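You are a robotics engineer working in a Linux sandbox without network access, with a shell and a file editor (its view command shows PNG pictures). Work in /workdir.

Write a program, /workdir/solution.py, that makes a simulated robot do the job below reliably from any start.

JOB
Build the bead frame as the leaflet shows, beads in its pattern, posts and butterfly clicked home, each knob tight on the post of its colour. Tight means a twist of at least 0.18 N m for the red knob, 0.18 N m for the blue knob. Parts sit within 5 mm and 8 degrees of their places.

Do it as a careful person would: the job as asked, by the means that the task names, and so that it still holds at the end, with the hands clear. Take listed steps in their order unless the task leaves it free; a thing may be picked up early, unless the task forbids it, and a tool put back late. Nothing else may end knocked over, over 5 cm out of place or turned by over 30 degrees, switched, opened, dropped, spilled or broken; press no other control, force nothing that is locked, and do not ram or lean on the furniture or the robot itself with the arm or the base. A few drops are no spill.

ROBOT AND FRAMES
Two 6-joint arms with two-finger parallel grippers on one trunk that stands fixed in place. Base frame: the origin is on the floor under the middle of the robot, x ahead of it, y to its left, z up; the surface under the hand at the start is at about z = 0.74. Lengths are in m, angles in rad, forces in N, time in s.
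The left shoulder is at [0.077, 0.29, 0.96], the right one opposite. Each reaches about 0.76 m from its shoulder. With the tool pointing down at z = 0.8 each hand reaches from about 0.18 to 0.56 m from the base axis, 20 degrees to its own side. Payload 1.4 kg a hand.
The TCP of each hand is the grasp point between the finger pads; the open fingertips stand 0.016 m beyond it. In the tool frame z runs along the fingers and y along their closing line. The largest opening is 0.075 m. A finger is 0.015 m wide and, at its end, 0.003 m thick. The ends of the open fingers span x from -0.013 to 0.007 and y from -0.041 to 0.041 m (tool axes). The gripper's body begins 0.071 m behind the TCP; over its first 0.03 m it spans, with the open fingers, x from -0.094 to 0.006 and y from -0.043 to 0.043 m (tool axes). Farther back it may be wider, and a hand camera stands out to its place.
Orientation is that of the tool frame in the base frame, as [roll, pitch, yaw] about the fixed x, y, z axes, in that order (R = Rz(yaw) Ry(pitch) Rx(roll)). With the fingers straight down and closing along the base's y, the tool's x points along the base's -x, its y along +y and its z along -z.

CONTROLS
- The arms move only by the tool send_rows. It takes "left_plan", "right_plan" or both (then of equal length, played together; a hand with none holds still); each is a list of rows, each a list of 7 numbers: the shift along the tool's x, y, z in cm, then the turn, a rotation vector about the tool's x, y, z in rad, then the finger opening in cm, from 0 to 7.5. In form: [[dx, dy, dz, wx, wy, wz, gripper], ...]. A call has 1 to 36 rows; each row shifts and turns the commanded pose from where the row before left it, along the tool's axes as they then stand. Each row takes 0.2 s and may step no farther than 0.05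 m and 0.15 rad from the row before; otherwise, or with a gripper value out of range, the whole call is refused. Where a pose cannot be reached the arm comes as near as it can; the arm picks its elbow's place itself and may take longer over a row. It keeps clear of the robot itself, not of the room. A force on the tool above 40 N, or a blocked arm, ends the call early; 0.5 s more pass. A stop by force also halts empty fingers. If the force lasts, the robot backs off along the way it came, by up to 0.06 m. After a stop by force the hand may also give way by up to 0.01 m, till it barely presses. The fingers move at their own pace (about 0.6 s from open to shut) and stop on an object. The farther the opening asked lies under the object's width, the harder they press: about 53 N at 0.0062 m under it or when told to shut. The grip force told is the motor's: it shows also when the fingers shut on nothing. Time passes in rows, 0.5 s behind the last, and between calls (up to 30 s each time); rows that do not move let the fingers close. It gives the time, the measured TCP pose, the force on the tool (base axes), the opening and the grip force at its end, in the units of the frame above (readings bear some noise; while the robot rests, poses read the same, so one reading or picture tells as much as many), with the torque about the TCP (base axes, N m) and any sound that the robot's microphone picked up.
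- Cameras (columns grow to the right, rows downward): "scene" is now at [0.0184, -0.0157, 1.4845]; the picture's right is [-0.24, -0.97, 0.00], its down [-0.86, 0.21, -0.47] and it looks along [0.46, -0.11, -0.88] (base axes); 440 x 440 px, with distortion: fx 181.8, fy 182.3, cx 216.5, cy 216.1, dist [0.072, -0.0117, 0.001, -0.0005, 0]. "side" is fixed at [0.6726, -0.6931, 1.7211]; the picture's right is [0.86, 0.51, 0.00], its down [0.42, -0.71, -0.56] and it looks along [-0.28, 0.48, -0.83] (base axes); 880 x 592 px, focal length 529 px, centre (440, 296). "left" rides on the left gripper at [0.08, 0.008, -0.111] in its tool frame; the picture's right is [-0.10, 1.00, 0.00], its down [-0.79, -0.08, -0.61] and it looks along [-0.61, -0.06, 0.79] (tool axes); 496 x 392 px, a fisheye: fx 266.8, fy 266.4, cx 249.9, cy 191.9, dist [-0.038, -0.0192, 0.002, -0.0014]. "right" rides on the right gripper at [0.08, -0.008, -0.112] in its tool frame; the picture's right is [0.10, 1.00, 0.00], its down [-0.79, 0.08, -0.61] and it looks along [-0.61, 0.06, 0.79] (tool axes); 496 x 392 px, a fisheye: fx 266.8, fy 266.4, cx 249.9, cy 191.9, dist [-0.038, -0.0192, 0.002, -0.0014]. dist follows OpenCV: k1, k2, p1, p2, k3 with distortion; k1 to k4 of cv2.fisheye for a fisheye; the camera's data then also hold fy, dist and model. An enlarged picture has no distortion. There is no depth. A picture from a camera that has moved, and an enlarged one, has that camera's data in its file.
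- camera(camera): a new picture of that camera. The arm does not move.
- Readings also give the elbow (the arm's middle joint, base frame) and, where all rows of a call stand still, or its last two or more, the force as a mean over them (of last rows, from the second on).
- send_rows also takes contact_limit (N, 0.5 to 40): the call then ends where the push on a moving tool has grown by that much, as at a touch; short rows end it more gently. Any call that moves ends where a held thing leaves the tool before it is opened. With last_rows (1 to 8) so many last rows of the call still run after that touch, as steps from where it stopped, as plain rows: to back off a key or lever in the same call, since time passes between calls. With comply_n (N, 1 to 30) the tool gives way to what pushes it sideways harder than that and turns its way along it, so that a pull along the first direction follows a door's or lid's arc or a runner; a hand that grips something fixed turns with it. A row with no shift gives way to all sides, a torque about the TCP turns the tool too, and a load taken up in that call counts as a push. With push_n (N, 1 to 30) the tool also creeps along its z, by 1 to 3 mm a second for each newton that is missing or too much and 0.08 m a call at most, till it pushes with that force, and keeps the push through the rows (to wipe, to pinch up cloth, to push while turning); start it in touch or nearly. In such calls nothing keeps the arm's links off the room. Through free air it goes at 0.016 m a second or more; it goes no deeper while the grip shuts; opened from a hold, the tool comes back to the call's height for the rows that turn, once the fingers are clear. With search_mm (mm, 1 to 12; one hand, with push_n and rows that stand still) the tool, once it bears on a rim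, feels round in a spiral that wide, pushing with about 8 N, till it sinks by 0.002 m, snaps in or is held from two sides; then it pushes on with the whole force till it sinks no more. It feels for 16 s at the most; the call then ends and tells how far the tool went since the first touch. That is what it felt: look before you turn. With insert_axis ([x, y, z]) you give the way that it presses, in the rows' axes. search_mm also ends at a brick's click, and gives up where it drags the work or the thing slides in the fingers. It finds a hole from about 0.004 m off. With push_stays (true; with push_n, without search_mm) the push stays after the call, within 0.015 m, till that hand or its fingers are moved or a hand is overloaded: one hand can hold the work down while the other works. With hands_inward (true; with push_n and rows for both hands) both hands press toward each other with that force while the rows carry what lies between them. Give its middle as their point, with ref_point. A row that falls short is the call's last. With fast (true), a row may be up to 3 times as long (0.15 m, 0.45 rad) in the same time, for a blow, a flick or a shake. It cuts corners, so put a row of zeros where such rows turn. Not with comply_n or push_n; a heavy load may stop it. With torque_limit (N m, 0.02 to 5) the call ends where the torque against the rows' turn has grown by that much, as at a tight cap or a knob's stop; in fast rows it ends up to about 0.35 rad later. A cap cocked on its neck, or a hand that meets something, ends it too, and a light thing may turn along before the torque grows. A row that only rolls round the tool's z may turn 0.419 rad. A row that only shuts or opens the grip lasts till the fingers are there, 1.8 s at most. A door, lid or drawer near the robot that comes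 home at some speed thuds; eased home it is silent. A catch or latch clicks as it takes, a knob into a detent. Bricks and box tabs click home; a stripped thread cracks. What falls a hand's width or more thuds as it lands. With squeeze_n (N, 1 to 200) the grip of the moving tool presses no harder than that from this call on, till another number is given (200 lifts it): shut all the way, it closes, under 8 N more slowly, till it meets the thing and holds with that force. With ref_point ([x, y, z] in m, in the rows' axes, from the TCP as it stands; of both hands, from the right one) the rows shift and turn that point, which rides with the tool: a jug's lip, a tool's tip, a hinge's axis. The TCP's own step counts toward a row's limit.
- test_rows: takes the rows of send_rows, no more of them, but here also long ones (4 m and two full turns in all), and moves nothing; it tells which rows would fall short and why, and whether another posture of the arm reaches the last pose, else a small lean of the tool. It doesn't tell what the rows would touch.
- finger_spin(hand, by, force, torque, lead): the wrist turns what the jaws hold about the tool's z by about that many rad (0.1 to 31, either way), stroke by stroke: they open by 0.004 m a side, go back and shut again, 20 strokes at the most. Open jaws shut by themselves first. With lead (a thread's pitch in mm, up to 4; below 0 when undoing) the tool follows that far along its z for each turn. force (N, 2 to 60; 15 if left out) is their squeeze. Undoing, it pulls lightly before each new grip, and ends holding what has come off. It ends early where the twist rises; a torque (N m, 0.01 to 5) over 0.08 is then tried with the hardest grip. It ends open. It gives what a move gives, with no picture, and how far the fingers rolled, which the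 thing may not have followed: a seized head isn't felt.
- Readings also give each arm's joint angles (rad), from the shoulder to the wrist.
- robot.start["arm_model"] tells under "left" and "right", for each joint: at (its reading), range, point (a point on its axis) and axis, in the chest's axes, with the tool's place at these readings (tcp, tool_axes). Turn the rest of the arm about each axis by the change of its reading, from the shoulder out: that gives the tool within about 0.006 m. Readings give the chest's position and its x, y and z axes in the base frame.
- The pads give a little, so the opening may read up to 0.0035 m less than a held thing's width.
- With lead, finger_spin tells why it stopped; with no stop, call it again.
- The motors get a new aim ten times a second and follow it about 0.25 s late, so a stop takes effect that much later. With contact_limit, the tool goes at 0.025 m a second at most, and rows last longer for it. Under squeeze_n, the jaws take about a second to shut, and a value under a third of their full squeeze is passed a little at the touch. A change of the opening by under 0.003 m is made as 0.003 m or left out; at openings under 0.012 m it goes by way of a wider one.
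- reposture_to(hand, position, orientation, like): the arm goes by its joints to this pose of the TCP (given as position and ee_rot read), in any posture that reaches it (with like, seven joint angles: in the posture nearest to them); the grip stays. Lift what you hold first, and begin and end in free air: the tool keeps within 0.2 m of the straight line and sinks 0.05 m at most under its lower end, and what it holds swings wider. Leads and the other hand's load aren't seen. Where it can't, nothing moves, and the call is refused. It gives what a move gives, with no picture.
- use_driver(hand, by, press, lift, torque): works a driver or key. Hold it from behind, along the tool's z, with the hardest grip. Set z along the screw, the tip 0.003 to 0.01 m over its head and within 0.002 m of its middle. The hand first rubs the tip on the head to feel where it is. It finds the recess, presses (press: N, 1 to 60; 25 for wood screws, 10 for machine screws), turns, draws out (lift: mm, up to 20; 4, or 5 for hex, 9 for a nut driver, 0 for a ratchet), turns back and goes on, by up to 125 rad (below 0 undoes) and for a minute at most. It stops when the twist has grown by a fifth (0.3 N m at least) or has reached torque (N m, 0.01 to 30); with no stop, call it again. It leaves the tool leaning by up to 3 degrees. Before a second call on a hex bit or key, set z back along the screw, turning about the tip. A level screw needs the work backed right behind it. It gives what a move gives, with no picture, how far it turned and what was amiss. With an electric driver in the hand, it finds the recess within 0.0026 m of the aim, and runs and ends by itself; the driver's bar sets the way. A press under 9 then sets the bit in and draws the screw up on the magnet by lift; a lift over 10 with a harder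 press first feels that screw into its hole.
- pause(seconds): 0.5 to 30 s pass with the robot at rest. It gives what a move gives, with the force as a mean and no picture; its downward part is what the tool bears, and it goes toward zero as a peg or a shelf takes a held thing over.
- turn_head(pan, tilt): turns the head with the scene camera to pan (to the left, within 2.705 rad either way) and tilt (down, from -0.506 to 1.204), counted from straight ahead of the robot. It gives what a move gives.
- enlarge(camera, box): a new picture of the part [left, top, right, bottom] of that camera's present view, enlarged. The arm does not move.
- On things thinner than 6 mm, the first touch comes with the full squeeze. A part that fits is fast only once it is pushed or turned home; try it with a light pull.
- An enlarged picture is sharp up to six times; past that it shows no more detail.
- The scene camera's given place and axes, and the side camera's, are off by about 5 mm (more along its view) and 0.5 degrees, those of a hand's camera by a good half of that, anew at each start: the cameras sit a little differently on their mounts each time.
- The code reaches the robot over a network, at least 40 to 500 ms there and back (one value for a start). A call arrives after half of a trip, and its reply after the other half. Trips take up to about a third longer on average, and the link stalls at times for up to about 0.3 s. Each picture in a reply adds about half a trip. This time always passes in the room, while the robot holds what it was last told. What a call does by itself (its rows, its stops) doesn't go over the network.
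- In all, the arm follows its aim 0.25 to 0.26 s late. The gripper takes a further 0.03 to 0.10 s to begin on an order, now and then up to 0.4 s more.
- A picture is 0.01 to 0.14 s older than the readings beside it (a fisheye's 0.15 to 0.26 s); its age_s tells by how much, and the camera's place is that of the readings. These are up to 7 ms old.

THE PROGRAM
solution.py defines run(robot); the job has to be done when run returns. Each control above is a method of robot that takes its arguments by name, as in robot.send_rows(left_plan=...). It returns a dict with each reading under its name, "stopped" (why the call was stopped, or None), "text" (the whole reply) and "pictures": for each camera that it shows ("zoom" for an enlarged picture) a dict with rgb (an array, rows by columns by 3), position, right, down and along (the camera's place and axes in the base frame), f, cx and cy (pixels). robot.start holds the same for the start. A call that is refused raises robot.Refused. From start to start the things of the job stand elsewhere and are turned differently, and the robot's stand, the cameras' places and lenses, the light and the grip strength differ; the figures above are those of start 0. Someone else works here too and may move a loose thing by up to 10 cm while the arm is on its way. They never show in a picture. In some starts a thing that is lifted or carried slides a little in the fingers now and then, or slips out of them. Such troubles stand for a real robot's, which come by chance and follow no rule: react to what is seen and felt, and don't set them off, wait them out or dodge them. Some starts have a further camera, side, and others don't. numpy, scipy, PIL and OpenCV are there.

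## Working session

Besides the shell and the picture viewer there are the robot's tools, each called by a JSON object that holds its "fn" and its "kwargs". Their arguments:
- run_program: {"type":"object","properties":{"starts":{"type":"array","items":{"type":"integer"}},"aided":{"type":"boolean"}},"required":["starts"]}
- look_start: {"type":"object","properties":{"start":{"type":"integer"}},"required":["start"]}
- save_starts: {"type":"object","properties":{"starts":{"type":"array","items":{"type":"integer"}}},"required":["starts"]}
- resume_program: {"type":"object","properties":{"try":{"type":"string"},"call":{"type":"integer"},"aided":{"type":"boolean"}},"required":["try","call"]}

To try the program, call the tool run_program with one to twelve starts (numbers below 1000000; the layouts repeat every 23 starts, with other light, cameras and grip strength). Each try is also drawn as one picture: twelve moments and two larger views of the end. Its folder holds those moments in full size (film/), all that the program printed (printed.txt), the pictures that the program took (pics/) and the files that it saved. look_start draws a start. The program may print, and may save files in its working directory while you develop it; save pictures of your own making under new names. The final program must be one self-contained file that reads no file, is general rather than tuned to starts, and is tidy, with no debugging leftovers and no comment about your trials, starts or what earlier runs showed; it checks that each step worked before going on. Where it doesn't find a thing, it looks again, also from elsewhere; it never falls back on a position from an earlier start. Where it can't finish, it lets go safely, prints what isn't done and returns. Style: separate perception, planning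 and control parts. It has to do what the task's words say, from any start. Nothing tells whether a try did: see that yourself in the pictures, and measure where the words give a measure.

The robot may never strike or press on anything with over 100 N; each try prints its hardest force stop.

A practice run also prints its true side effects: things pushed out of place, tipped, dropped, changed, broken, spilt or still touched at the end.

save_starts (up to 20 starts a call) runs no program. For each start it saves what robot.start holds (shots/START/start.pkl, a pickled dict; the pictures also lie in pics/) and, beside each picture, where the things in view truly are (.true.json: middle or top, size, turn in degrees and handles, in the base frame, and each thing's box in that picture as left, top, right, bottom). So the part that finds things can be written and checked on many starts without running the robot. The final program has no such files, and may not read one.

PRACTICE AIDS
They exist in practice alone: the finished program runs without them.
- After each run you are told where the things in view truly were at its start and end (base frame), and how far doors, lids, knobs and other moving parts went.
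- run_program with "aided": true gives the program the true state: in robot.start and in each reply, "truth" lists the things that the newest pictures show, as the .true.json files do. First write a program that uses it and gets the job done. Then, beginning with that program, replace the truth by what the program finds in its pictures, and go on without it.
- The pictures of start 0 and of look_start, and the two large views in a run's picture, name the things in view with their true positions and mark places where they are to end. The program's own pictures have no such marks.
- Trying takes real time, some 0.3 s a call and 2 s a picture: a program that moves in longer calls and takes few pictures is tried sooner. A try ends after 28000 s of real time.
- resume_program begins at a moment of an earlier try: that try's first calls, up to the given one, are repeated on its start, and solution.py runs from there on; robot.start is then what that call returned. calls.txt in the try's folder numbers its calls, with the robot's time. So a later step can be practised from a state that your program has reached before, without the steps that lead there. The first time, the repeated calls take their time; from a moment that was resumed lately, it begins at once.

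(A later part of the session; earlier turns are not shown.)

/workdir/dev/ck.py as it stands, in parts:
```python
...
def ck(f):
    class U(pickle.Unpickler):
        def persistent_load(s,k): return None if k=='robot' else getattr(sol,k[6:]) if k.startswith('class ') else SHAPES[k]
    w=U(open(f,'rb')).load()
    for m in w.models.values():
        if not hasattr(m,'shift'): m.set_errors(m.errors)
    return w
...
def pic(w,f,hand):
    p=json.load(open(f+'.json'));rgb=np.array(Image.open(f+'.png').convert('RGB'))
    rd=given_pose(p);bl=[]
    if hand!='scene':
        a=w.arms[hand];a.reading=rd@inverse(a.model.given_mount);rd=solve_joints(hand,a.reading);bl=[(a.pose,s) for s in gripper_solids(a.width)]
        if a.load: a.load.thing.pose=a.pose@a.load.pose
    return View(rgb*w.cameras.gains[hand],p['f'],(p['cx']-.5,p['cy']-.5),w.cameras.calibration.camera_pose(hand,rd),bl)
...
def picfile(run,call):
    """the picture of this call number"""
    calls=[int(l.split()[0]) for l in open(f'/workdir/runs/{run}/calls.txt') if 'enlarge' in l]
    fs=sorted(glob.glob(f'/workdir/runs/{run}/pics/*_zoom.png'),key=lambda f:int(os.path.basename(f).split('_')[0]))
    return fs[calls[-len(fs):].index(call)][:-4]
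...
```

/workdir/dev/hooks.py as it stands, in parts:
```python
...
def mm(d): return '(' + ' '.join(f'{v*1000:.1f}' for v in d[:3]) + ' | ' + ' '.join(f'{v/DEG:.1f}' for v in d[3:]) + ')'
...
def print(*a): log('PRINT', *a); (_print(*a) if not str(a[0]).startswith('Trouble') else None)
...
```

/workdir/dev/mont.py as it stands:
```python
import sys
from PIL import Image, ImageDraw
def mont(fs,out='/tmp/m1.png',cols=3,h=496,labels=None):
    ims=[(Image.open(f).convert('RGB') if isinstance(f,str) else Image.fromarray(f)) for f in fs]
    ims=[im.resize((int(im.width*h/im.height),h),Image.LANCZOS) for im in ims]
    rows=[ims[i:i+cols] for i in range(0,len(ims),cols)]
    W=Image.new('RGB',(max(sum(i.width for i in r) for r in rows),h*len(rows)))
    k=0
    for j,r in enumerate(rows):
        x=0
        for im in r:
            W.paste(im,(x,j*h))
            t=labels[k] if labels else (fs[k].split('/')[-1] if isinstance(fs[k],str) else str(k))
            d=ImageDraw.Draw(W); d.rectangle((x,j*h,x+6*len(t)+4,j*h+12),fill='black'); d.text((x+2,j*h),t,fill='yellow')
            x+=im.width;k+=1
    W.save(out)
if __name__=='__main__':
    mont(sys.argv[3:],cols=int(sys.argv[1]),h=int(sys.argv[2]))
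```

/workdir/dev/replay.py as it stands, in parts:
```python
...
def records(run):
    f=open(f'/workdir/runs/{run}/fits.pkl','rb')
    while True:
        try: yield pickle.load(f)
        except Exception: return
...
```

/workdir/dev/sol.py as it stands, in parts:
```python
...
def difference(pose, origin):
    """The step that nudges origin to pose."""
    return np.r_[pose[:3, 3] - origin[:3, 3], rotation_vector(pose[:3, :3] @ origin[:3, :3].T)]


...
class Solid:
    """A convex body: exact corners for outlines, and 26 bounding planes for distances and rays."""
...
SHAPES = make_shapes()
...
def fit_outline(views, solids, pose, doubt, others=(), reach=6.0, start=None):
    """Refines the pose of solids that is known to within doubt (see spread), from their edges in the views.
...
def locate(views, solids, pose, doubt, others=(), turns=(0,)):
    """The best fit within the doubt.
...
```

```bash
cd /workdir/dev && ls ../runs/047_start158/ck*; cat > t50.py <<'EOF'
from replay import *
run='047_start158'
w=ck(f'/workdir/runs/{run}/ck0812.pkl')
rs=[r for r in records(run) if r['kind']=='rail' and r['views'][0][0] in (832,860)]
for call,cl in ((832,(833,834,835)),(860,(861,862,863))):
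    rr=[r for r in rs if r['views'][0][0]==call]
    w.arms['right'].width=0.0398
    views=[pic(w,picfile(run,c),'right') for c in cl]
    others=[(p,Solid(*s)) for p,s in rr[0]['others']]
    S=SHAPES['rail'].details
    for r in rr:
        for nm,start in (('coarse',r['fit']),('prior',r['pose'])):
            f=fit_outline(views,S,r['pose'],r['doubt'],others,8.0,start)
            print(call,nm,mm(difference(f.pose,r['pose'])),round(f.support,2),round(f.merit,2),round(f.seen))
        f=locate(views,S,r['pose'],r['doubt'],others)
        print(call,'locate',mm(difference(f.pose,r['pose'])),round(f.support,2),round(f.merit,2),round(f.seen))
EOF
PYTHONPATH=.:$PYTHONPATH python3 t50.py
```

```text
../runs/047_start158/ck0251.pkl
../runs/047_start158/ck0301.pkl
../runs/047_start158/ck0358.pkl
../runs/047_start158/ck0409.pkl
../runs/047_start158/ck0444.pkl
../runs/047_start158/ck0474.pkl
../runs/047_start158/ck0504.pkl
../runs/047_start158/ck0539.pkl
../runs/047_start158/ck0573.pkl
../runs/047_start158/ck0605.pkl
../runs/047_start158/ck0643.pkl
../runs/047_start158/ck0672.pkl
../runs/047_start158/ck0709.pkl
../runs/047_start158/ck0763.pkl
../runs/047_start158/ck0812.pkl
832 coarse (0.6 0.9 0.4 | 0.1 0.1 -0.1) 0.93 0.91 366
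832 prior (0.6 0.9 0.4 | 0.1 0.1 -0.1) 0.93 0.91 366
832 locate (0.6 0.9 0.4 | 0.1 0.1 -0.1) 0.93 0.91 366
832 coarse (1.0 -0.7 3.6 | 1.4 -0.1 -0.2) 0.5 0.46 356
832 prior (0.6 0.9 0.4 | 0.1 0.1 -0.1) 0.93 0.91 366
832 locate (0.6 0.9 0.4 | 0.1 0.1 -0.1) 0.93 0.91 366
832 coarse (1.0 -0.7 3.6 | 1.4 -0.1 -0.2) 0.51 0.46 353
832 prior (0.6 0.9 0.4 | 0.1 0.1 -0.1) 0.94 0.92 365
832 locate (0.6 0.9 0.4 | 0.1 0.1 -0.1) 0.94 0.92 365
860 coarse (5.0 -1.9 0.8 | 0.4 -0.0 -0.9) 0.57 0.53 335
860 prior (4.7 -0.4 -2.5 | -0.9 0.1 -0.8) 0.94 0.91 353
860 locate (5.0 -1.9 0.8 | 0.4 -0.0 -0.9) 0.57 0.53 335
```

```bash
cd /workdir && ls runs/047_start169 runs/047_start171 | head -80; grep -v "fit \|refine\|unmoved" runs/047_start169/log.txt | cut -c1-220 | head -40; cat src/b_parts.py
```

```text
runs/047_start169:
calls.txt
f0059_base.jpg
f0119_base.jpg
f0129_redknob.jpg
f0132_redknob.jpg
f0141_redknob.jpg
f0151_redknob.jpg
f0160_base.jpg
f0168_base.jpg
f0176_base.jpg
f0184_base.jpg
f0192_base.jpg
f0200_base.jpg
film
film.png
fits.pkl
log.txt
pics
printed.txt
solution.py
t0059_top.jpg
t0119_top.jpg
t0160_top.jpg
t0168_top.jpg
t0176_top.jpg
t0184_top.jpg
t0192_top.jpg
t0200_top.jpg
trace.txt

runs/047_start171:
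calls.txt
f0074_base.jpg
f0078_rail.jpg
f0083_rail.jpg
f0097_rail.jpg
f0109_rail.jpg
f0112_rail.jpg
f0124_base.jpg
f0132_base.jpg
f0145_base.jpg
f0153_base.jpg
f0161_base.jpg
f0169_base.jpg
film
film.png
fits.pkl
log.txt
pics
printed.txt
r0080_rail.jpg
r0086_rail.jpg
r0100_rail.jpg
r0115_rail.jpg
solution.py
t0074_top.jpg
t0124_top.jpg
t0132_top.jpg
t0145_top.jpg
t0153_top.jpg
t0161_top.jpg
t0169_top.jpg
trace.txt
[18 15s] calibrate 
[51 87s] PRINT Trouble: the base has been moved.
[51 87s] recover
[51 87s] look_again
[59 87s]   gone [('butterfly', [0.47, -0.804, 0.788])] new [('butterfly', [0.463, -0.792, 0.788], 0, np.float64(0.82)), ('cube', [0.386, -0.102, 0.758], 0, np.float64(0.78))] missing ['rail', 'drum'] base [ 0.2288 -0.374
[59 87s] calibrate 
[110 223s]   calibrated 21 ('left', [0.0, -0.6, -0.1, 0.3, -0.6, 0.5], [3.0, 3.0, -3.0]) ('right', [0.9, 0.1, 0.5, -1.3, 3.0, -4.0], [-1.0, 6.0, 1.0])
[110 223s] look_again
[119 230s]   gone [] new [('rail', [0.238, -0.726, 0.754], 0, np.float64(0.77))] missing ['drum'] base [ 0.2309 -0.3731] 93.1
[119 230s] set_up_base
[119 230s] empty_hand
[119 230s] make_sure butterfly
[122 244s]   made sure butterfly 0 0 1.13 (-8.3 5.6 0.0 | 0.0 0.0 0.0)
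[122 244s] make_sure cube
[125 252s]   made sure cube 0 0 1.03 (-1.7 1.4 -0.0 | 0.0 0.0 0.0)
[125 252s]   plan right red knob [ 0.525 -0.398  0.75 ] slant 45 cost 4.0 to [ 0.28 -0.6   0.74]
[125 252s] take right
[136 273s]   gripping (0.1 0.1 0.6 | -0.0 -0.1 -0.2)
[138 276s] put_down right 
[144 286s]   putting (-0.7 -0.1 0.7 | -0.0 0.3 0.0)
[151 293s] look_again
[160 301s]   gone [] new [] missing ['drum'] base [ 0.2309 -0.3731] 93.1
[160 301s] PRINT Trouble: a thing that has to be moved is out of reach.
[160 301s] recover
[160 301s] look_again
[168 301s]   gone [] new [] missing ['drum'] base [ 0.2309 -0.3731] 93.1
[168 301s] set_up_base
[168 301s] empty_hand
[168 301s] PRINT Trouble: a thing that has to be moved is out of reach.
[168 301s] recover
[168 301s] look_again
[176 301s]   gone [] new [] missing ['drum'] base [ 0.2309 -0.3731] 93.1
[176 301s] set_up_base
[176 301s] empty_hand
[176 301s] PRINT Trouble: a thing that has to be moved is out of reach.
[176 301s] recover
[176 301s] look_again
[184 301s]   gone [] new [] missing ['drum'] base [ 0.2309 -0.3731] 93.1
[184 301s] set_up_base
[184 301s] empty_hand
# ======================================================================================
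# The parts. Each has its origin at the middle of its foot, z up, x along its length.
# ======================================================================================

ROD_PLACES = (-0.064, 0.0, 0.064)       # along the base, from its red end
POST_PLACES = {"red": -0.135, "blue": 0.135}
BASE_TOP, BEAD_HEIGHT, ROD_LENGTH, ROD_DEPTH = 0.044, 0.035, 0.162, 0.023
TENON, POST_TOP, STUD_TOP, RAIL_HEIGHT, KNOB_HEIGHT, PEG = 0.022, 0.149, 0.189, 0.028, 0.021, 0.014
STAND_TOP = 0.030
STAND_DEPTH = {"rod": 0.024, "red post": TENON, "blue post": TENON, "butterfly": PEG}
BEAD_COLOURS = {"ball": "red", "cube": "yellow", "drum": "green"}


class Shape:
    """What is known about one kind of part.

    holes: (centre, outward axis, radius) of the dark openings; a radius below zero marks a place that has none.
    pinches: (point, closing axis, width, cost) of the ways to hold it.
    order: how many equal places it has in a full turn about z; two_ended: alike upside down.
    rests: the turns under which it lies still on the table.
    marks: flat dark openings whose outlines show in close-ups.
    ends: solids whose colours alone tell its pose from the same turned by reversal.
    """

    def __init__(self, solids, holes=(), pinches=(), order=1, two_ended=False, rests=((0, 0, 0),), marks=(), ends=(), reversal=None):
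        self.solids, self.holes, self.pinches, self.order = solids, holes, pinches, order
        self.ends, self.reversal = ends, reversal
        self.details = solids + list(marks)
        self.corners = np.vstack([solid.corners for solid in solids])
        self.centre = (self.corners.min(0) + self.corners.max(0)) / 2
        self.radius = np.linalg.norm(self.corners - self.centre, axis=1).max()
        self.tall = self.centre[2] > 0.05
        self.skin = skin(solids, 0.008) if pinches else None
        flips = [np.eye(4)] + [shift(z=2 * self.centre[2]) @ turn(X * np.pi)] * two_ended
        self.twins = np.array([flip @ turn(Z * 2 * np.pi * i / order) for flip in flips for i in range(order)])
        self.rests = []
        for vector in rests:
            pose = turn(np.array(vector) * DEG) @ frame(-self.centre)
            self.rests.append(shift(z=-apply(pose, self.corners)[:, 2].min()) @ pose)


def across(count, height, width, cost=0.0):
    """Pinches through the z axis, evenly spread over a half turn."""
    return [(Z * height, np.array([np.cos(a), np.sin(a), 0]), width, cost) for a in np.arange(count) * np.pi / count]


def along_bar(places, height, width):
    return [(np.array([x, 0, height]), Y, width, 12 * abs(x)) for x in places]


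def bead_shape(solid, width, order):
    bore = [(Z * BEAD_HEIGHT, Z, 0.0065), (Z * 0, -Z, 0.0065)]
    pinches = across(min(order // 2, 12), BEAD_HEIGHT / 2, width) + across(min(order // 2, 12), 0.025, width, 1.0)
    pinches += [(np.array([0, 0, BEAD_HEIGHT / 2]), Z, BEAD_HEIGHT, 3.0)]
    return Shape([solid], bore, pinches, order, True, [(0, 0, 0), (0, 90, 0)])


def post_shape(colour):
    """Its glossy top mirrors the room, so it counts as having no colour."""
    solids = [block(Z * (TENON + POST_TOP - 0.010) / 2, (0.026, 0.026, POST_TOP - 0.010 - TENON), colour, 0.003),
              block(Z * (POST_TOP - 0.007), (0.026, 0.026, 0.014)),
              block(Z * TENON / 2, (0.018, 0.018, TENON)),
              turned([(0.004, POST_TOP), (0.004, STUD_TOP)], sides=12)]
    pinches = across(2, 0.136, 0.026) + across(2, 0.120, 0.026, 0.3) + across(2, 0.095, 0.026, 0.6)
    return Shape(solids, (), pinches, 4, rests=[(0, 0, 0), (0, 90, 0)], ends=[Solid(solids[2].corners, "wood")],
                 reversal=shift(z=TENON + POST_TOP) @ turn(X * np.pi))


def knob_shape(colour):
    heights = (0.0076, KNOB_HEIGHT)
    angles = np.linspace(-13, 13, 5) * DEG
    lobe = (0.0166 + 0.0011 * np.cos(8 * angles)) * np.exp(1j * angles)
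    lobes = [Solid([(p.real, p.imag, z) for p in np.r_[lobe, -lobe] * 1j ** (i / 2) for z in heights], colour)
             for i in range(4)]
    solids = [turned([(0.0158, z) for z in heights], colour)] + lobes + [turned([(0.011, 0), (0.011, 0.0076)], colour)]
    return Shape(solids, [(Z * 0, -Z, 0.004)], across(12, 0.015, 0.034), 8, rests=[(0, 0, 0), (180, 0, 0), (0, 90, 0)])


def butterfly_shape():
    def wing(middle, long, short, slope, side):
        angles = np.arange(20) * np.pi / 10
        rim = middle + (long * np.cos(angles) + 1j * short * np.sin(angles)) * np.exp(1j * slope * DEG)
        return Solid([(side * p.real, y, PEG + p.imag) for p in rim for y in (-0.0054, 0.0054)], "purple")

    ovals = [(0.0193 + 0.0373j, 0.0148, 0.0104, 43), (0.0136 + 0.0149j, 0.0131, 0.0112, -52)]
    solids = [wing(*oval, side) for oval in ovals for side in (-1, 1)]
    solids += [block(Z * (PEG + 0.0195), (0.010, 0.015, 0.039), None, 0.003), block(Z * PEG / 2, (0.014, 0.008, PEG))]
    pinches = [(Z * (PEG + 0.028), Y, 0.015, 0.0), (Z * (PEG + 0.040), X, 0.064, 1.0)]
    return Shape(solids, (), pinches, 2, rests=[(0, 0, 0), (90, 0, 0)])


def make_shapes():
    ball = [(np.sqrt(0.0215 ** 2 - z * z), z + BEAD_HEIGHT / 2) for z in 0.0215 * np.sin(np.linspace(-0.951, 0.951, 13))]
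    drum = [(0.018, 0), (0.021, 0.003), (0.021, 0.032), (0.018, BEAD_HEIGHT)]
    rod = [(0.004, 0), (0.005, 0.001), (0.005, ROD_LENGTH - 0.001), (0.004, ROD_LENGTH)]
    feet = [block((x, 0, 0.006), (0.048, 0.15, 0.012), colour, 0.0035) for colour, x in POST_PLACES.items()]
    rail_holes = [(np.array([x, 0, RAIL_HEIGHT]), Z, -0.005 if abs(x) == 0.064 else 0.004) for x in (-0.135, *ROD_PLACES, 0.135)]
    rail_holes += [(X * x, -Z, 0.005) for x in (-0.135, *ROD_PLACES, 0.135)]
    rail_marks = [turned([(0.0045, RAIL_HEIGHT)], "dark", X * x, 20) for x in POST_PLACES.values()]
    rail_marks += [block(Z * RAIL_HEIGHT, (0.0145, 0.0085, 0), "dark")]
    shapes = {
        "base": Shape([block(Z * 0.028, (0.34, 0.05, 0.032), "wood", 0.002)] + feet,
                      pinches=along_bar((0, -0.03, 0.03, -0.06, 0.06), 0.033, 0.05), ends=feet, reversal=turn(Z * np.pi)),
        "stand": Shape([block(Z * STAND_TOP / 2, (0.21, 0.06, STAND_TOP), "wood")],
                       pinches=along_bar((0, -0.03, 0.03), 0.021, 0.06), order=2),
        "rail": Shape([block(Z * RAIL_HEIGHT / 2, (0.316, 0.04, RAIL_HEIGHT), "wood")], rail_holes,
                      along_bar((0, -0.03, 0.03, -0.06, 0.06), 0.019, 0.04), 2,
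                      rests=[(0, 0, 0), (90, 0, 0), (180, 0, 0)], marks=rail_marks),
        "rod": Shape([turned(rod, "wood", sides=24)], (),
                     [pinch for z, cost in ((0.112, 0), (0.081, 0.3), (0.05, 0)) for pinch in across(12, z, 0.010, cost)],
                     24, True, [(0, 90, 0)]),
        "ball": bead_shape(turned(ball, "red"), 0.043, 24),
        "drum": bead_shape(turned(drum, "green"), 0.042, 24),
        "cube": bead_shape(block(Z * BEAD_HEIGHT / 2, (BEAD_HEIGHT,) * 3, "yellow", 0.003), BEAD_HEIGHT, 4),
        "butterfly": butterfly_shape(),
    }
    for colour in POST_PLACES:
        shapes[colour + " post"] = post_shape(colour)
        shapes[colour + " knob"] = knob_shape(colour)
    return shapes


SHAPES = make_shapes()
KIT = {"base": 1, "rail": 1, "stand": 2, "red post": 1, "blue post": 1, "butterfly": 1, "rod": 3,
       "cube": 3, "drum": 3, "ball": 3, "red knob": 1, "blue knob": 1}

SHEET = (0.420, 0.297)                   # the leaflet leans back on a prop; x points into it
SHEET_POSE = shift(z=0.005) @ turn(Y * 30 * DEG)
SHAPES["leaflet"] = Shape([Solid([(x, y * SHEET[0] / 2, z) for x, z in ((0, 0), (0, 0.005), (0.149, 0.263), (0.19, 0))
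                                  for y in (-1, 1)])])


class Thing:
    """A part on the table, in a hand, or built in (then seat is its pose on the base).

    It is not sure while only a look from afar has told on which side it lies.
    """

    def __init__(self, kind, pose):
        self.kind, self.shape, self.pose, self.seat = kind, SHAPES[kind], pose, None
        self.merit, self.sure, self.failed_grasps = 1.0, True, []

    @property
    def centre(self):
        return apply(self.pose, self.shape.centre)

    def bodies(self):
        return [(self.pose, solid) for solid in self.shape.solids]


def bodies_of(things):
    return [body for thing in things for body in thing.bodies()]
```

View /workdir/runs/047_start169/t0160_top.jpg

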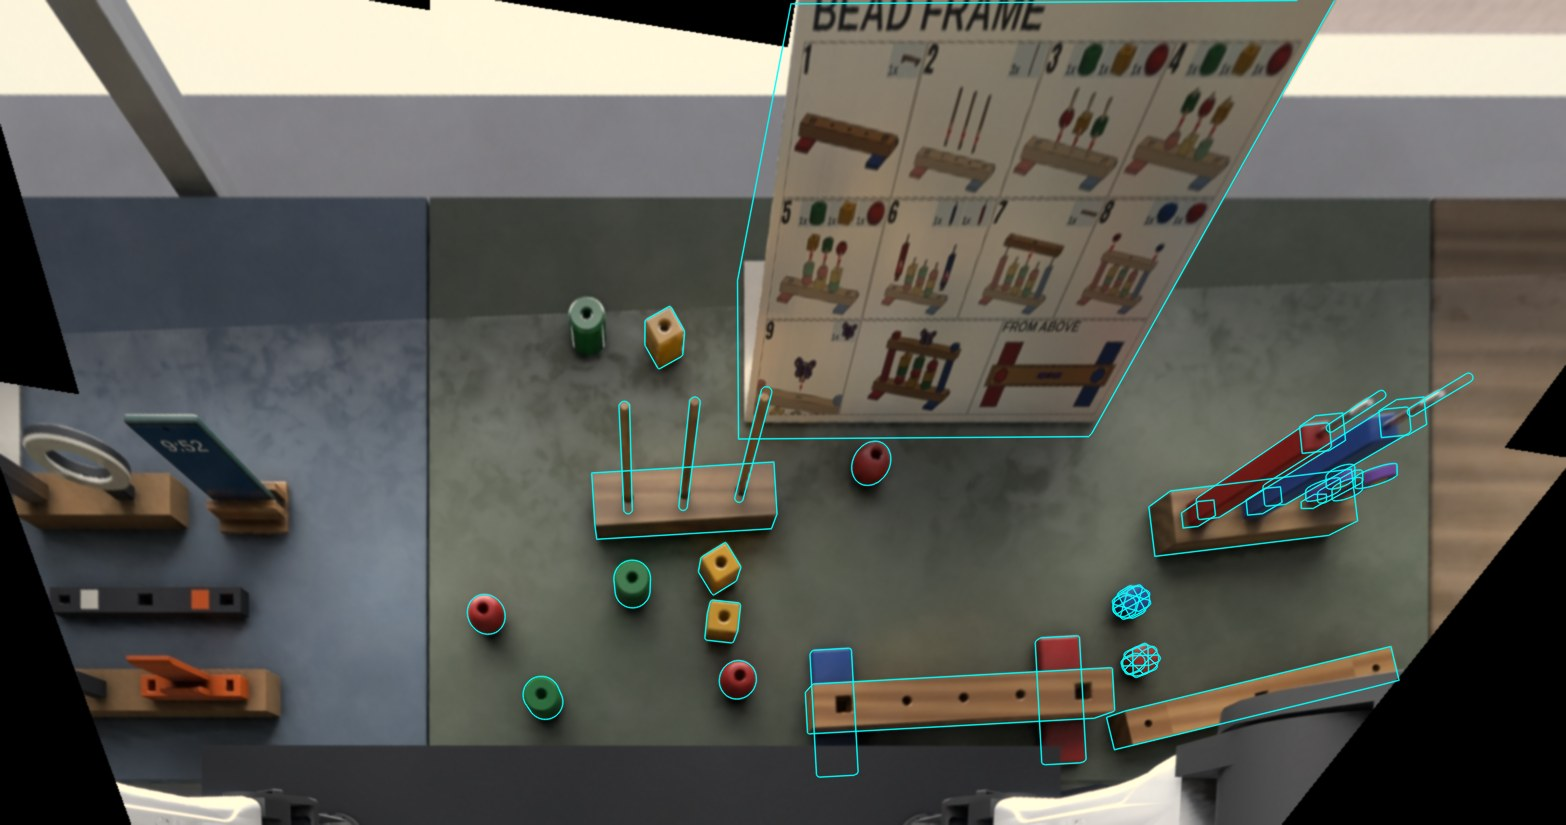

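```bash
cd /workdir && cat src/c_robot.py | sed -n 1,200p
```

```text
# ======================================================================================
# The model of the robot.
# ======================================================================================

SIDES = {"left": -1, "right": 1}
DOWN = np.diag([-1.0, 1.0, -1.0])
UPPER_ARM, FOREARM, WRIST_DROP = 0.264, np.array([0.245, 0, 0.06]), 0.074
STRAIGHT = np.arctan2(FOREARM[2], FOREARM[0])        # the elbow's angle when the arm is stretched out
WRIST_TO_TCP = np.array([0.044, 0, 0.1663])
JOINT_RANGE = np.array([[-1.7, 1.7], [-0.6, 2.059], [0.30, 2.6], [-1.536, 1.536], [0.035, 3.107], [-2.059, 2.059]])
STIFFNESS = np.array([400, 400, 400, 11, 11, 9])     # of the joints, in N m per radian
PARKED = np.array([-1.6, -0.1, 1.75, 1.4, 1.57, 0.0])
WAITING = np.array([-0.35, -0.05, 1.7, 1.2, 1.57, 0.0])
HEAD = (-0.15, 1.0)                      # pan and tilt that show the whole table
HOME = np.array([0.0, 0.26, 1.64, 1.24, 1.57, 0.0])
WIDEST, FINGERTIP = 0.075, 0.016
CAMERA_PLACE = np.array([0.08, 0, -0.111])
BUMPER = block((0.058, 0, 0.838), (0.316, 0.984, 0.04))          # the robot keeps its hands out of this, by their readings


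def shoulder(hand):
    return np.array([0.06, -0.3 * SIDES[hand], 0.96])


def spins(axis, angles):
    """Rotation matrices about the x, y or z axis (0, 1, 2) for an array of angles."""
    i, j = (axis + 1) % 3, (axis + 2) % 3
    axes = np.zeros(np.shape(angles) + (3, 3))
    axes[..., axis, axis] = 1
    axes[..., i, i] = axes[..., j, j] = np.cos(angles)
    axes[..., j, i] = np.sin(angles)
    axes[..., i, j] = -np.sin(angles)
    return axes


def forward(hand, joints):
    """Tool poses for joint angles, and the places of the shoulder, elbow, forearm's end, wrist and wrist motor."""
    side, q = SIDES[hand], np.moveaxis(np.asarray(joints, float), -1, 0)
    plane = spins(2, side * q[0])
    root = shoulder(hand) + 0.02 * plane[..., 0]
    elbow = root + UPPER_ARM * (plane @ spins(1, q[1]))[..., 2]
    end = elbow + plane @ spins(1, q[1] + q[2] - np.pi / 2) @ FOREARM
    link = plane @ spins(1, q[1] + q[2] + q[3] - np.pi)
    wrist = end - WRIST_DROP * link[..., 2]
    tool = np.zeros(q.shape[1:] + (4, 4))
    tool[..., :3, :3] = link @ spins(0, side * (np.pi / 2 - q[4])) @ spins(2, -side * q[5]) @ DOWN
    tool[..., :3, 3] = wrist + tool[..., :3, :3] @ WRIST_TO_TCP
    tool[..., 3, 3] = 1
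    return tool, (root, elbow, end, wrist, wrist + 0.065 * link[..., 0])


def solve_joints(hand, tools):
    """Joint angles for tool poses; out of reach, the elbow comes out straight and so out of range."""
    side = SIDES[hand]
    wrist = tools[..., :3, 3] - tools[..., :3, :3] @ WRIST_TO_TCP - shoulder(hand)
    azimuth = np.arctan2(wrist[..., 1], wrist[..., 0])
    m = spins(2, -azimuth) @ tools[..., :3, :3] @ DOWN
    pitch = np.arctan2(m[..., 0, 2], m[..., 2, 2])
    roll = -np.arcsin(np.clip(m[..., 1, 2], -1, 1))
    yaw = np.arctan2(m[..., 1, 0], m[..., 1, 1])
    out = np.hypot(wrist[..., 0], wrist[..., 1]) - 0.02 + WRIST_DROP * np.sin(pitch)
    up = wrist[..., 2] + WRIST_DROP * np.cos(pitch)
    length = np.linalg.norm(FOREARM)
    bend = np.arccos(np.clip((out ** 2 + up ** 2 - UPPER_ARM ** 2 - length ** 2) / (2 * UPPER_ARM * length), -1, 1))
    lift = np.arctan2(out, up) - np.arctan2(length * np.sin(bend), UPPER_ARM + length * np.cos(bend))
    elbow = bend + STRAIGHT
    return np.stack([side * azimuth, lift, elbow, pitch + np.pi - lift - elbow, np.pi / 2 - side * roll, -side * yaw], -1)


def gravity_torques(hand, joints):
    """Rough torques of the arm's own weight about the three pitch joints, which bend under them."""
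    tool, (root, elbow, end, wrist, _) = forward(hand, joints)
    outward = spins(2, SIDES[hand] * np.asarray(joints)[..., 0])[..., 0]
    masses = [(1.2, (root + elbow) / 2), (1.0, (elbow + end) / 2), (0.45, (end + wrist) / 2),
              (1.05, wrist + 0.05 * tool[..., :3, 2])]
    return np.stack([sum(9.81 * mass * ((place - pivot) * outward).sum(-1) for mass, place in masses[i:])
                     for i, pivot in enumerate((root, elbow, end))], -1)


def joint_effects(hand, joints):
    """The tool's nudge for a radian of each joint, as rows."""
    side, (tool, (root, elbow, end, wrist, motor)) = SIDES[hand], forward(hand, joints)
    sideways = spins(2, side * joints[..., 0])[..., 1]
    axes = np.stack([0 * root + side * Z, *[sideways] * 3, -side * unit(motor - wrist), side * tool[..., :3, 2]], -2)
    levers = tool[..., None, :3, 3] - np.stack([0 * root + shoulder(hand), root, elbow, end, wrist, wrist], -2)
    return np.concatenate([np.cross(axes, levers), axes], -1)


def joint_rates(hand, joints, velocity):
    """The joints' rates that shift the tool with this velocity, damped where the elbow is nearly straight."""
    effects = joint_effects(hand, joints)
    normal = effects @ np.swapaxes(effects, -1, -2) + 1e-4 * np.eye(6)
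    return np.linalg.solve(normal, (effects[..., :3] @ velocity)[..., None])[..., 0]


class ArmModel:
    """The true arm, and how it differs from its readings.

    The errors are the joints' offsets and bending, the camera's mount, a shift of the tool and a tilt of the
    arm's root. The shift acts through the joints, and counts from what makes the readings right in the home posture.
    """

    EXPECTED = np.r_[np.zeros(6), 0.0015, 0.0025, 0.006, np.zeros(11)]
    DOUBT = np.r_[0.01, 0.015, 0.015, 0.045, 0.03, 0.045, 0.001, 0.0015, 0.003,
                  [0.0025] * 3, [0.004] * 3, [0.002] * 3, 0.01, 0.01]

    def __init__(self, hand, mount):
        self.hand, self.given_mount = hand, mount
        self.set_errors(self.EXPECTED)

    def set_errors(self, errors):
        self.errors, self.mount = errors, nudged(self.given_mount, errors[9:15])
        self.root = frame(shoulder(self.hand)) @ turn(np.r_[errors[18:], 0]) @ frame(-shoulder(self.hand))
        self.shift = errors[15:18] + (forward(self.hand, HOME)[0] - self.tool(self.bent(HOME)))[:3, 3]

    def bent(self, read):
        joints = read + self.errors[:6]
        joints[..., 1:4] += self.errors[6:9] * gravity_torques(self.hand, read)
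        return joints

    def true_joints(self, read):
        joints = self.bent(read)
        return joints + joint_rates(self.hand, joints, self.shift)

    def rough_reading(self, joints):
        return solve_joints(self.hand, frame(-self.shift) @ forward(self.hand, joints)[0]) - self.errors[:6]

    def reading(self, joints):
        """The tool poses that are read in these true postures."""
        read = self.rough_reading(joints)
        for _ in range(10):
            read[..., 2] = np.maximum(read[..., 2], STRAIGHT + 0.15)
            read = read + 0.8 * (joints - self.true_joints(read))
        return forward(self.hand, read)[0]

    def tool(self, joints):
        return self.root @ forward(self.hand, joints)[0]

    def solve(self, tools):
        return solve_joints(self.hand, inverse(self.root) @ tools)

    def slack(self, joints):
        """How far the nearest joint is from the end of its range, truly or by its reading.

        A shift toward the shoulder keeps the true elbow from getting straight.
        """
        read = self.rough_reading(joints)
        elbow = 3.4 * (read[..., 2] + self.errors[2] - STRAIGHT - 0.707 * (joints[..., 2] - STRAIGHT)) - 0.1
        margins = np.minimum(np.minimum(joints, read) - JOINT_RANGE[:, 0], JOINT_RANGE[:, 1] - np.maximum(joints, read))
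        return np.minimum(margins.min(-1), np.minimum(elbow, read[..., 2] - STRAIGHT - 0.17))

    def reach(self, points):
        """The level distance of points from the shoulder, counting what the shift takes from the arm's length."""
        ways = np.asarray(points)[..., :2] - shoulder(self.hand)[:2]
        return np.linalg.norm(ways, axis=-1) + np.maximum(0, -2 * unit(ways) @ self.shift[:2])


FINGER = [(0.006, 0.016, 0.003), (-0.008, 0.016, 0.003), (0.006, -0.008, 0.006), (-0.028, -0.008, 0.006),
          (0.006, -0.035, 0.017), (-0.050, -0.035, 0.017), (0.006, -0.052, 0.029), (-0.075, -0.052, 0.029),
          (0.006, -0.066, 0.029), (-0.094, -0.066, 0.029), (-0.094, -0.060, 0.029)]      # x, z, thickness
PALM = [block((-0.044, 0, -0.076), (0.100, 0.090, 0.028)),
        turned([(0.031, -0.17), (0.031, -0.09)], centre=(-0.044, 0, 0), sides=12)]


def gripper_solids(opening):
    """The fingers, the palm and the motor in the tool frame."""
    fingers = []
    for side in (-1, 1):
        for part in (FINGER[:4], FINGER[2:]):
            fingers.append(Solid([(x, side * (opening / 2 + y), z) for x, z, thickness in part for y in (0, thickness)]))
    return fingers + PALM


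def camera_solids(hand):
    """The hand's camera and its bracket in the tool frame."""
    y = -0.008 * SIDES[hand]
    return [block((0.03, y / 2, -0.115), (0.09, 0.014, 0.010)), block((0.086, y, -0.116), (0.028, 0.024, 0.028))]


def arm_bodies(model, joints, opening):
    """The links and the gripper of an arm in this posture."""
    points = apply(model.root, np.array(forward(model.hand, joints)[1]))
    bodies = [(model.tool(joints), solid) for solid in gripper_solids(opening) + camera_solids(model.hand)]
        axis, length = unit(b - a), np.linalg.norm(b - a)
        side = unit(np.cross(axis, (1, 2, 3)))
        bodies.append((frame(a, np.c_[side, np.cross(axis, side), axis]), turned([(0.05, -0.04), (0.05, length + 0.04)], sides=8)))
    return bodies


def trunk_bodies(hand):
    """The platform, the head's pole and this arm's own root."""
    solids = [block((0.03, 0, 0.86), (0.24, 0.85, 0.07)), block((-0.02, 0, 1.2), (0.08, 0.08, 0.7)),
              block(shoulder(hand), (0.10, 0.10, 0.14))]
    return [(np.eye(4), solid) for solid in solids]
```

```bash
cd /workdir && sed -n 1,200p src/e_survey.py
```

```text
# ======================================================================================
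# Perception: finding the table, the leaflet and the parts in a view from above.
# ======================================================================================

CELL = 0.003
MAP_CORNER, MAP_SIZE = np.array([0.09, -1.02]), (280, 560)        # columns run along x, rows along y
LOOKING_DOWN = np.c_[-Y, -X, -Z]


def top_view(views, pixel=0.0012):
    """Joins views into one that looks straight down on the table."""
    eye = views[0].eye
    far = MAP_CORNER + np.array(MAP_SIZE) * CELL + (0.15, 0.1)
    size = tuple(int(n) for n in ((far - MAP_CORNER + (0, 0.1)) / pixel)[::-1])
    return stitch(views, LOOKING_DOWN, (eye[2] - TABLE) / pixel, ((far - eye[:2]) / pixel)[::-1], size)


def map_points(height):
    x, y = np.meshgrid(*(corner + CELL * np.arange(n) for corner, n in zip(MAP_CORNER, MAP_SIZE)))
    return np.stack([x, y, np.full(x.shape, height)], -1)


def level_map(view, image, height):
    """The image, laid out on the level plane at this height."""
    return sample(image, view.pixels(map_points(height)))


def find_table(view):
    """The lowest and highest x and y of the table top, from its long straight edges. Its far edge is out of reach."""
    xs, ys = (corner + CELL * np.arange(n) for corner, n in zip(MAP_CORNER, MAP_SIZE))
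    shade, seen = np.log(level_map(view, view.rgb, TABLE) + 8), level_map(view, view.valid, TABLE) > 0.99
    by_y, by_x = (np.linalg.norm(np.gradient(shade, axis=axis), axis=2) * seen for axis in (0, 1))
    sides = np.percentile(by_y[:, (xs > 0.27) & (xs < 0.8)], 40, axis=1)
    right, left = ys[np.argmax(sides * (ys < -0.35))], ys[np.argmax(sides * (ys > 0.1))]
    front = np.median(by_x[np.abs(ys + 0.1) < 0.4], axis=0)
    return np.array([(xs[np.argmax(front * (xs > 0.15) * (xs < 0.35))], right), (xs[-1], left)])


def on_table(points, table):
    return ((points[..., :2] > table[0]) & (points[..., :2] < table[1])).all(-1)


def rating(view, thing, others, fit):
    """From about 0 to 1: how well the thing at its pose explains the view."""
    colour, visible = colour_match(view, thing, others)
    return fit.support * min(1.0, colour / 0.8) * min(1.0, 0.5 + 1.5 * visible, fit.seen / 12) + 0.15 * (
        hole_match(view, thing, others) - bool(thing.shape.holes)) / 2


def lying_doubt(pose, shape, place, yaw):
    return spread(pose, (place, place, 0.002), (0.01, 0.01, yaw), pivot=apply(pose, shape.centre))


def grounded(pose, guess, shape, eye):
    """A fitted pose, slid along the line of sight to the height of the guess, and with the guess's tilt."""
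    centre, height = apply(pose, shape.centre), apply(guess, shape.centre)[2]
    axes = turn(Z * difference(pose, guess)[5])[:3, :3] @ guess[:3, :3]
    return frame(eye + (centre - eye) * (height - eye[2]) / (centre[2] - eye[2]), axes) @ frame(-shape.centre)


def right_way_round(view, kind, pose, others):
    """The pose of a thing on the table, turned end for end if the colours of its ends say so."""
    def merit(pose):
        colour, visible = colour_match(view, Thing(kind, pose), others, SHAPES[kind].ends)
        return (colour - 0.25) * visible

    return max((pose, pose @ SHAPES[kind].reversal), key=merit)


def guesses_on_table(view, kind, rests, known, table):
    """Poses on the table at which the kind's colour fills its footprint and ends around it."""
    shape, guesses = SHAPES[kind], []
    colour = shape.solids[0].colour
    covered = np.max([view.tint(other) for other in TINTS if other != colour], axis=0)
    evidence = np.maximum(view.tint(colour), 0.3 * covered)
    for body in bodies_of(known) + view.blinds:
        paint(view.size, view.silhouette(*body), 0.0 if body[1].colour in (colour, None) else 0.3, evidence)
    places = map_points(TABLE)[..., :2]
    for rest in rests:
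        corners = apply(rest, np.vstack([solid.corners for solid in shape.solids if solid.colour == colour]))
        low, high = corners[:, 2].min(), corners[:, 2].max()
        filled = np.min([level_map(view, evidence, TABLE + low + (high - low) * t) for t in (0.2, 0.5, 0.8)], axis=0)
        filled = filled * on_table(places, table)
        half = int(np.linalg.norm(corners[:, :2], axis=1).max() / CELL) + 5
        oblong = np.ptp(corners[:, 0]) > 1.5 * np.ptp(corners[:, 1])
        yaws = np.linspace(0, np.pi, min(2 * half, 60), endpoint=False) if oblong else np.zeros(1)
        merits = []
        for yaw in yaws:
            footprint = cv2.convexHull((apply(turn(Z * yaw), corners)[:, :2] / CELL + half).astype(np.float32))
            inside = paint(np.full(2, 2 * half + 1), footprint[:, 0], 1)
            rim = cv2.dilate(inside, np.ones((7, 7))) - cv2.dilate(inside, np.ones((3, 3)))
            merits.append(cv2.filter2D(filled, -1, inside / inside.sum() - rim / rim.sum(), borderType=cv2.BORDER_CONSTANT))
        merit = np.max(merits, axis=0) * on_table(places, table)
        for _ in range(KIT[kind] + 3):
            row, column = np.unravel_index(np.argmax(merit), merit.shape)
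            if merit[row, column] < 0.25:
                break
            yaw = yaws[np.argmax([layer[row, column] for layer in merits])]
            if oblong:
                turns = (0, np.pi) if len(shape.twins) < 48 else (0,)
            elif rest[2, 2] ** 2 > 0.5:
                turns = np.arange(3 if shape.order < 24 else 1) * 120 * DEG / shape.order
            else:
                turns = np.arange(0, 180 if len(shape.twins) > shape.order else 360, 30) * DEG
            guesses += [flat(*places[row, column], yaw + extra) @ rest for extra in turns]
            cv2.circle(merit, (int(column), int(row)), max(8, half // 3), 0, -1)
            footprint = (apply(guesses[-1] @ inverse(rest), corners)[:, :2] - MAP_CORNER) / CELL
            paint(MAP_SIZE, cv2.convexHull(footprint.astype(np.float32))[:, 0], 0, merit)
    return guesses


def guesses_in_stands(view, kind, known):
    """Upright poses along the middle of the stands at which the kind's colour shows."""
    guesses = []
    for stand in (thing for thing in known if thing.kind == "stand"):
        poses = [stand.pose @ shift(x, 0, STAND_TOP - STAND_DEPTH[kind]) for x in np.arange(-0.09, 0.091, 0.005)]
        merits = np.array([colour_match(view, Thing(kind, pose))[0] for pose in poses])
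        for _ in range(KIT[kind]):
            best = np.argmax(np.convolve(merits, (0.3, 1, 0.3), "same"))
            if merits[best] > 0.4:
                guesses.append(poses[best])
            merits[max(0, best - 6):best + 7] = 0
    return guesses


def overlaps(thing, others, depth=0.007):
    points = apply(thing.pose, thing.shape.skin)
    return any(solid.distance(apply(inverse(pose), points)).min() < -depth for pose, solid in bodies_of(others))


def find_kind(view, kind, count, known, table, fallen=False, least=0.5):
    """Up to count things of this kind in the view, other than the known ones; with fallen, in any rest."""
    shape, others, rated = SHAPES[kind], bodies_of(known), []
    rests = [rest for rest in shape.rests if fallen or lean(rest) == 0 and kind not in STAND_DEPTH]
    apart = [thing for thing in known if kind != "stand" or thing.kind not in STAND_DEPTH]
    guesses = [(pose, apart, 0.05 * (lean(pose) == 0)) for pose in guesses_on_table(view, kind, rests, known, table)]
    if kind in STAND_DEPTH:
        apart = [thing for thing in known if thing.kind != "stand"]
        guesses += [(pose, apart, 0.05 if kind == "rod" else 0.2) for pose in guesses_in_stands(view, kind, known)]
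    for pose, apart, likelihood in guesses:
        fit = fit_outline([view], shape.solids, pose, lying_doubt(pose, shape, 0.005, 0.3), others, view.reach(pose))
        thing = Thing(kind, fit.pose)
        if fit.support > 0.3 and on_table(thing.centre, table) and not overlaps(thing, apart):
            thing.merit = rating(view, thing, others, fit) + likelihood
            thing.pose = grounded(fit.pose, pose, shape, view.eye)
            if shape.ends and not in_stand(thing):
                thing.pose = right_way_round(view, kind, thing.pose, others)
            thing.sure = not fallen
            rated.append(thing)
    found = []
    for thing in sorted(rated, key=lambda thing: -thing.merit):
        if thing.merit > least and len(found) < count and not overlaps(thing, found) and all(
                np.linalg.norm(thing.centre - other.centre) > 0.012 for other in found):
            found.append(thing)
    return found


def still_there(view, thing, others):
    """Whether the view does not speak against a known thing; it is measured anew if it shows well."""
    shape, others = thing.shape, bodies_of(others)
    fit = fit_outline([view], shape.solids, thing.pose, lying_doubt(thing.pose, shape, 0.004, 0.1), others, 5.0)
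    colour, visible = colour_match(view, thing, others)
    if rating(view, Thing(thing.kind, fit.pose), others, fit) > 0.55 and visible > 0.5:
        thing.pose = grounded(fit.pose, thing.pose, shape, view.eye)
        return True
    return visible < 0.15 or colour > 0.6 and (fit.support > 0.45 or fit.seen < 12)


def find_frame(view, solids, pose, others, table):
    """The pose of the base with the solids built on it, sought first where it was and then farther off; or None."""
    def guesses():
        yield level(pose), 0.004
        for angle in (0, 12, -12, 24, -24, 36, -36):
            yield level(pose) @ turn(Z * angle * DEG), 0.04
        for guess in guesses_on_table(view, "base", SHAPES["base"].rests, others, table):
            yield guess, 0.02

    best = None
    for start, place in guesses():
        fit = locate([view], solids, start, spread(start, (place, place, 0.001), (0.002, 0.002, 0.12)), bodies_of(others))
        best = fit if best is None or fit.merit > best.merit else best
        if best.merit > 0.75:
            break
    return right_way_round(view, "base", level(best.pose), bodies_of(others)) if best.merit > 0.5 else None


def find_kit(view, known, table, fallen=False):
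    """The known things, and as many of the kit's other parts as the view shows."""
    things = list(known)
    for least in (0.25, 0.5):
        for kind, count in KIT.items():
            things = [thing for thing in things if thing in known or thing.kind != kind or thing.merit > 0.8]
            missing = count - sum(thing.kind == kind for thing in things)
            if missing:
                things += find_kind(view, kind, missing, things, table, fallen, least if kind == "stand" else 0.5)
    return things


# Marks that every leaflet has, in millimetres from its upper left corner: (left, top, right, bottom, darkness).
LEAFLET_MARKS = (
```

```bash
cd /workdir/dev && sed -n 1,60p off.py | head -60; grep -n enlarge ../runs/047_start169/calls.txt | sed -n '1,22p' | cut -c1-100; grep -v "fit \|refine\|unmoved" ../runs/047_start171/log.txt | cut -c1-220 | head -30
```

```text
import os;os.environ['OMP_NUM_THREADS']='1';os.environ['OPENBLAS_NUM_THREADS']='1'
from sol import *
import pickle,time,json,glob,sys
from mont import mont
np.set_printoptions(precision=4,suppress=True,linewidth=200)
def mkview(p,wb): return View(p['rgb']*wb,p['f'],(p['cx']-.5,p['cy']-.5),given_pose(p))
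def load(s):
    d=(glob.glob(f'/workdir/runs/009_start{s}')+glob.glob(f'/workdir/runs/011_start{s}'))[0]
    L=pickle.load(open(d+'/log.pkl','rb'))
    st=L[-1]['pics']['scene'] if L[-1]['tag']=='start' else pickle.load(open(f'/workdir/shots/{s}/start.pkl','rb'))['pictures']['scene']
    wb=white_balance('scene',st)
    return [mkview(e['pic'],wb) for e in L if e['tag']=='survey'],[mkview(e['pic'],wb) for e in L if e['tag']=='leaf'],L[0]['pic'],wb
def truth(s):
    th={}
    for f in glob.glob(f'/workdir/shots/{s%23}/pics/*.true.json'):
        for t in json.load(open(f))['things']: th[(t['name'],tuple(t['centre']))]=t
    return list(th.values())
def draw(view,things,k=1):
    im=np.ascontiguousarray(np.clip(view.rgb,0,255).astype(np.uint8))
    if k!=1: im=cv2.resize(im,None,fx=k,fy=k)
    for t in things:
        for b in (t.bodies() if isinstance(t,Thing) else [t]):
            cv2.polylines(im,[np.round(((np.clip(view.silhouette(*b),-3000,3000)+.5)*k-.5)*8).astype(np.int32)],True,(0,255,255),1,cv2.LINE_AA,3)
    return im
5:5 9.8 s enlarge
6:6 10.2 s enlarge
7:7 12.4 s enlarge
8:8 12.7 s enlarge
11:11 15.1 s enlarge
12:12 15.4 s enlarge
13:13 15.7 s enlarge
14:14 16.0 s enlarge
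15:15 16.4 s enlarge
16:16 16.7 s enlarge
17:17 17.0 s enlarge
18:18 17.4 s enlarge
19:19 28.5 s enlarge
21:21 34.9 s enlarge
22:22 35.2 s enlarge
23:23 35.6 s enlarge
25:25 38.9 s enlarge
26:26 39.2 s enlarge
27:27 39.5 s enlarge
29:29 43.5 s enlarge
30:30 43.8 s enlarge
32:32 47.4 s enlarge
[18 16s] calibrate 
[65 109s]   calibrated 13 ('left', [-0.3, -0.3, -0.5, 0.5, -0.9, -1.5], [3.0, -0.0, -3.0]) ('right', [0.1, -0.6, -0.4, 6.2, 0.1, 1.9], [27.0, -1.0, -6.0])
[65 109s] look_again
[74 121s]   gone [] new [] missing ['red knob'] base [ 0.48   -0.1453] -92.5
[74 121s] set_up_base
[74 121s] empty_hand
[74 121s]   plan right rail [ 0.299 -0.395  0.754] slant 5 cost 3.4 to [ 0.56 -0.48  0.74]
[74 121s] take right
[90 142s]   gripping (0.6 0.7 -0.7 | -0.1 -0.3 -0.2)
[92 145s] put_down right 
[103 180s]   putting (-3.3 -1.3 10.1 | -0.8 1.4 -0.1)
[115 190s] look_again
[124 203s]   gone [] new [('red knob', [0.607, -0.512, 0.75], 0, np.float64(0.76))] missing [] base [ 0.4801 -0.1453] -92.5
[124 203s] make_sure red knob
[124 203s] PRINT Trouble: a thing that has to be moved is out of reach.
[124 203s] recover
[124 203s] look_again
[132 203s]   gone [] new [('red knob', [0.607, -0.512, 0.758], 90, np.float64(0.8))] missing [] base [ 0.4801 -0.1453] -92.5
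[132 203s] set_up_base
[132 203s] empty_hand
[132 203s] make_sure red knob
[135 235s]   made sure red knob 90 0 0.95 (-2.4 -7.5 -7.2 | 0.0 0.0 0.0)
[135 235s] PRINT Trouble: a thing that has to be moved is out of reach.
[135 235s] recover
[136 241s] look_again
[145 246s]   gone [] new [] missing [] base [ 0.4801 -0.1453] -92.5
[145 246s] set_up_base
[145 246s] empty_hand
[145 246s] PRINT Trouble: a thing that has to be moved is out of reach.
[145 246s] recover
```

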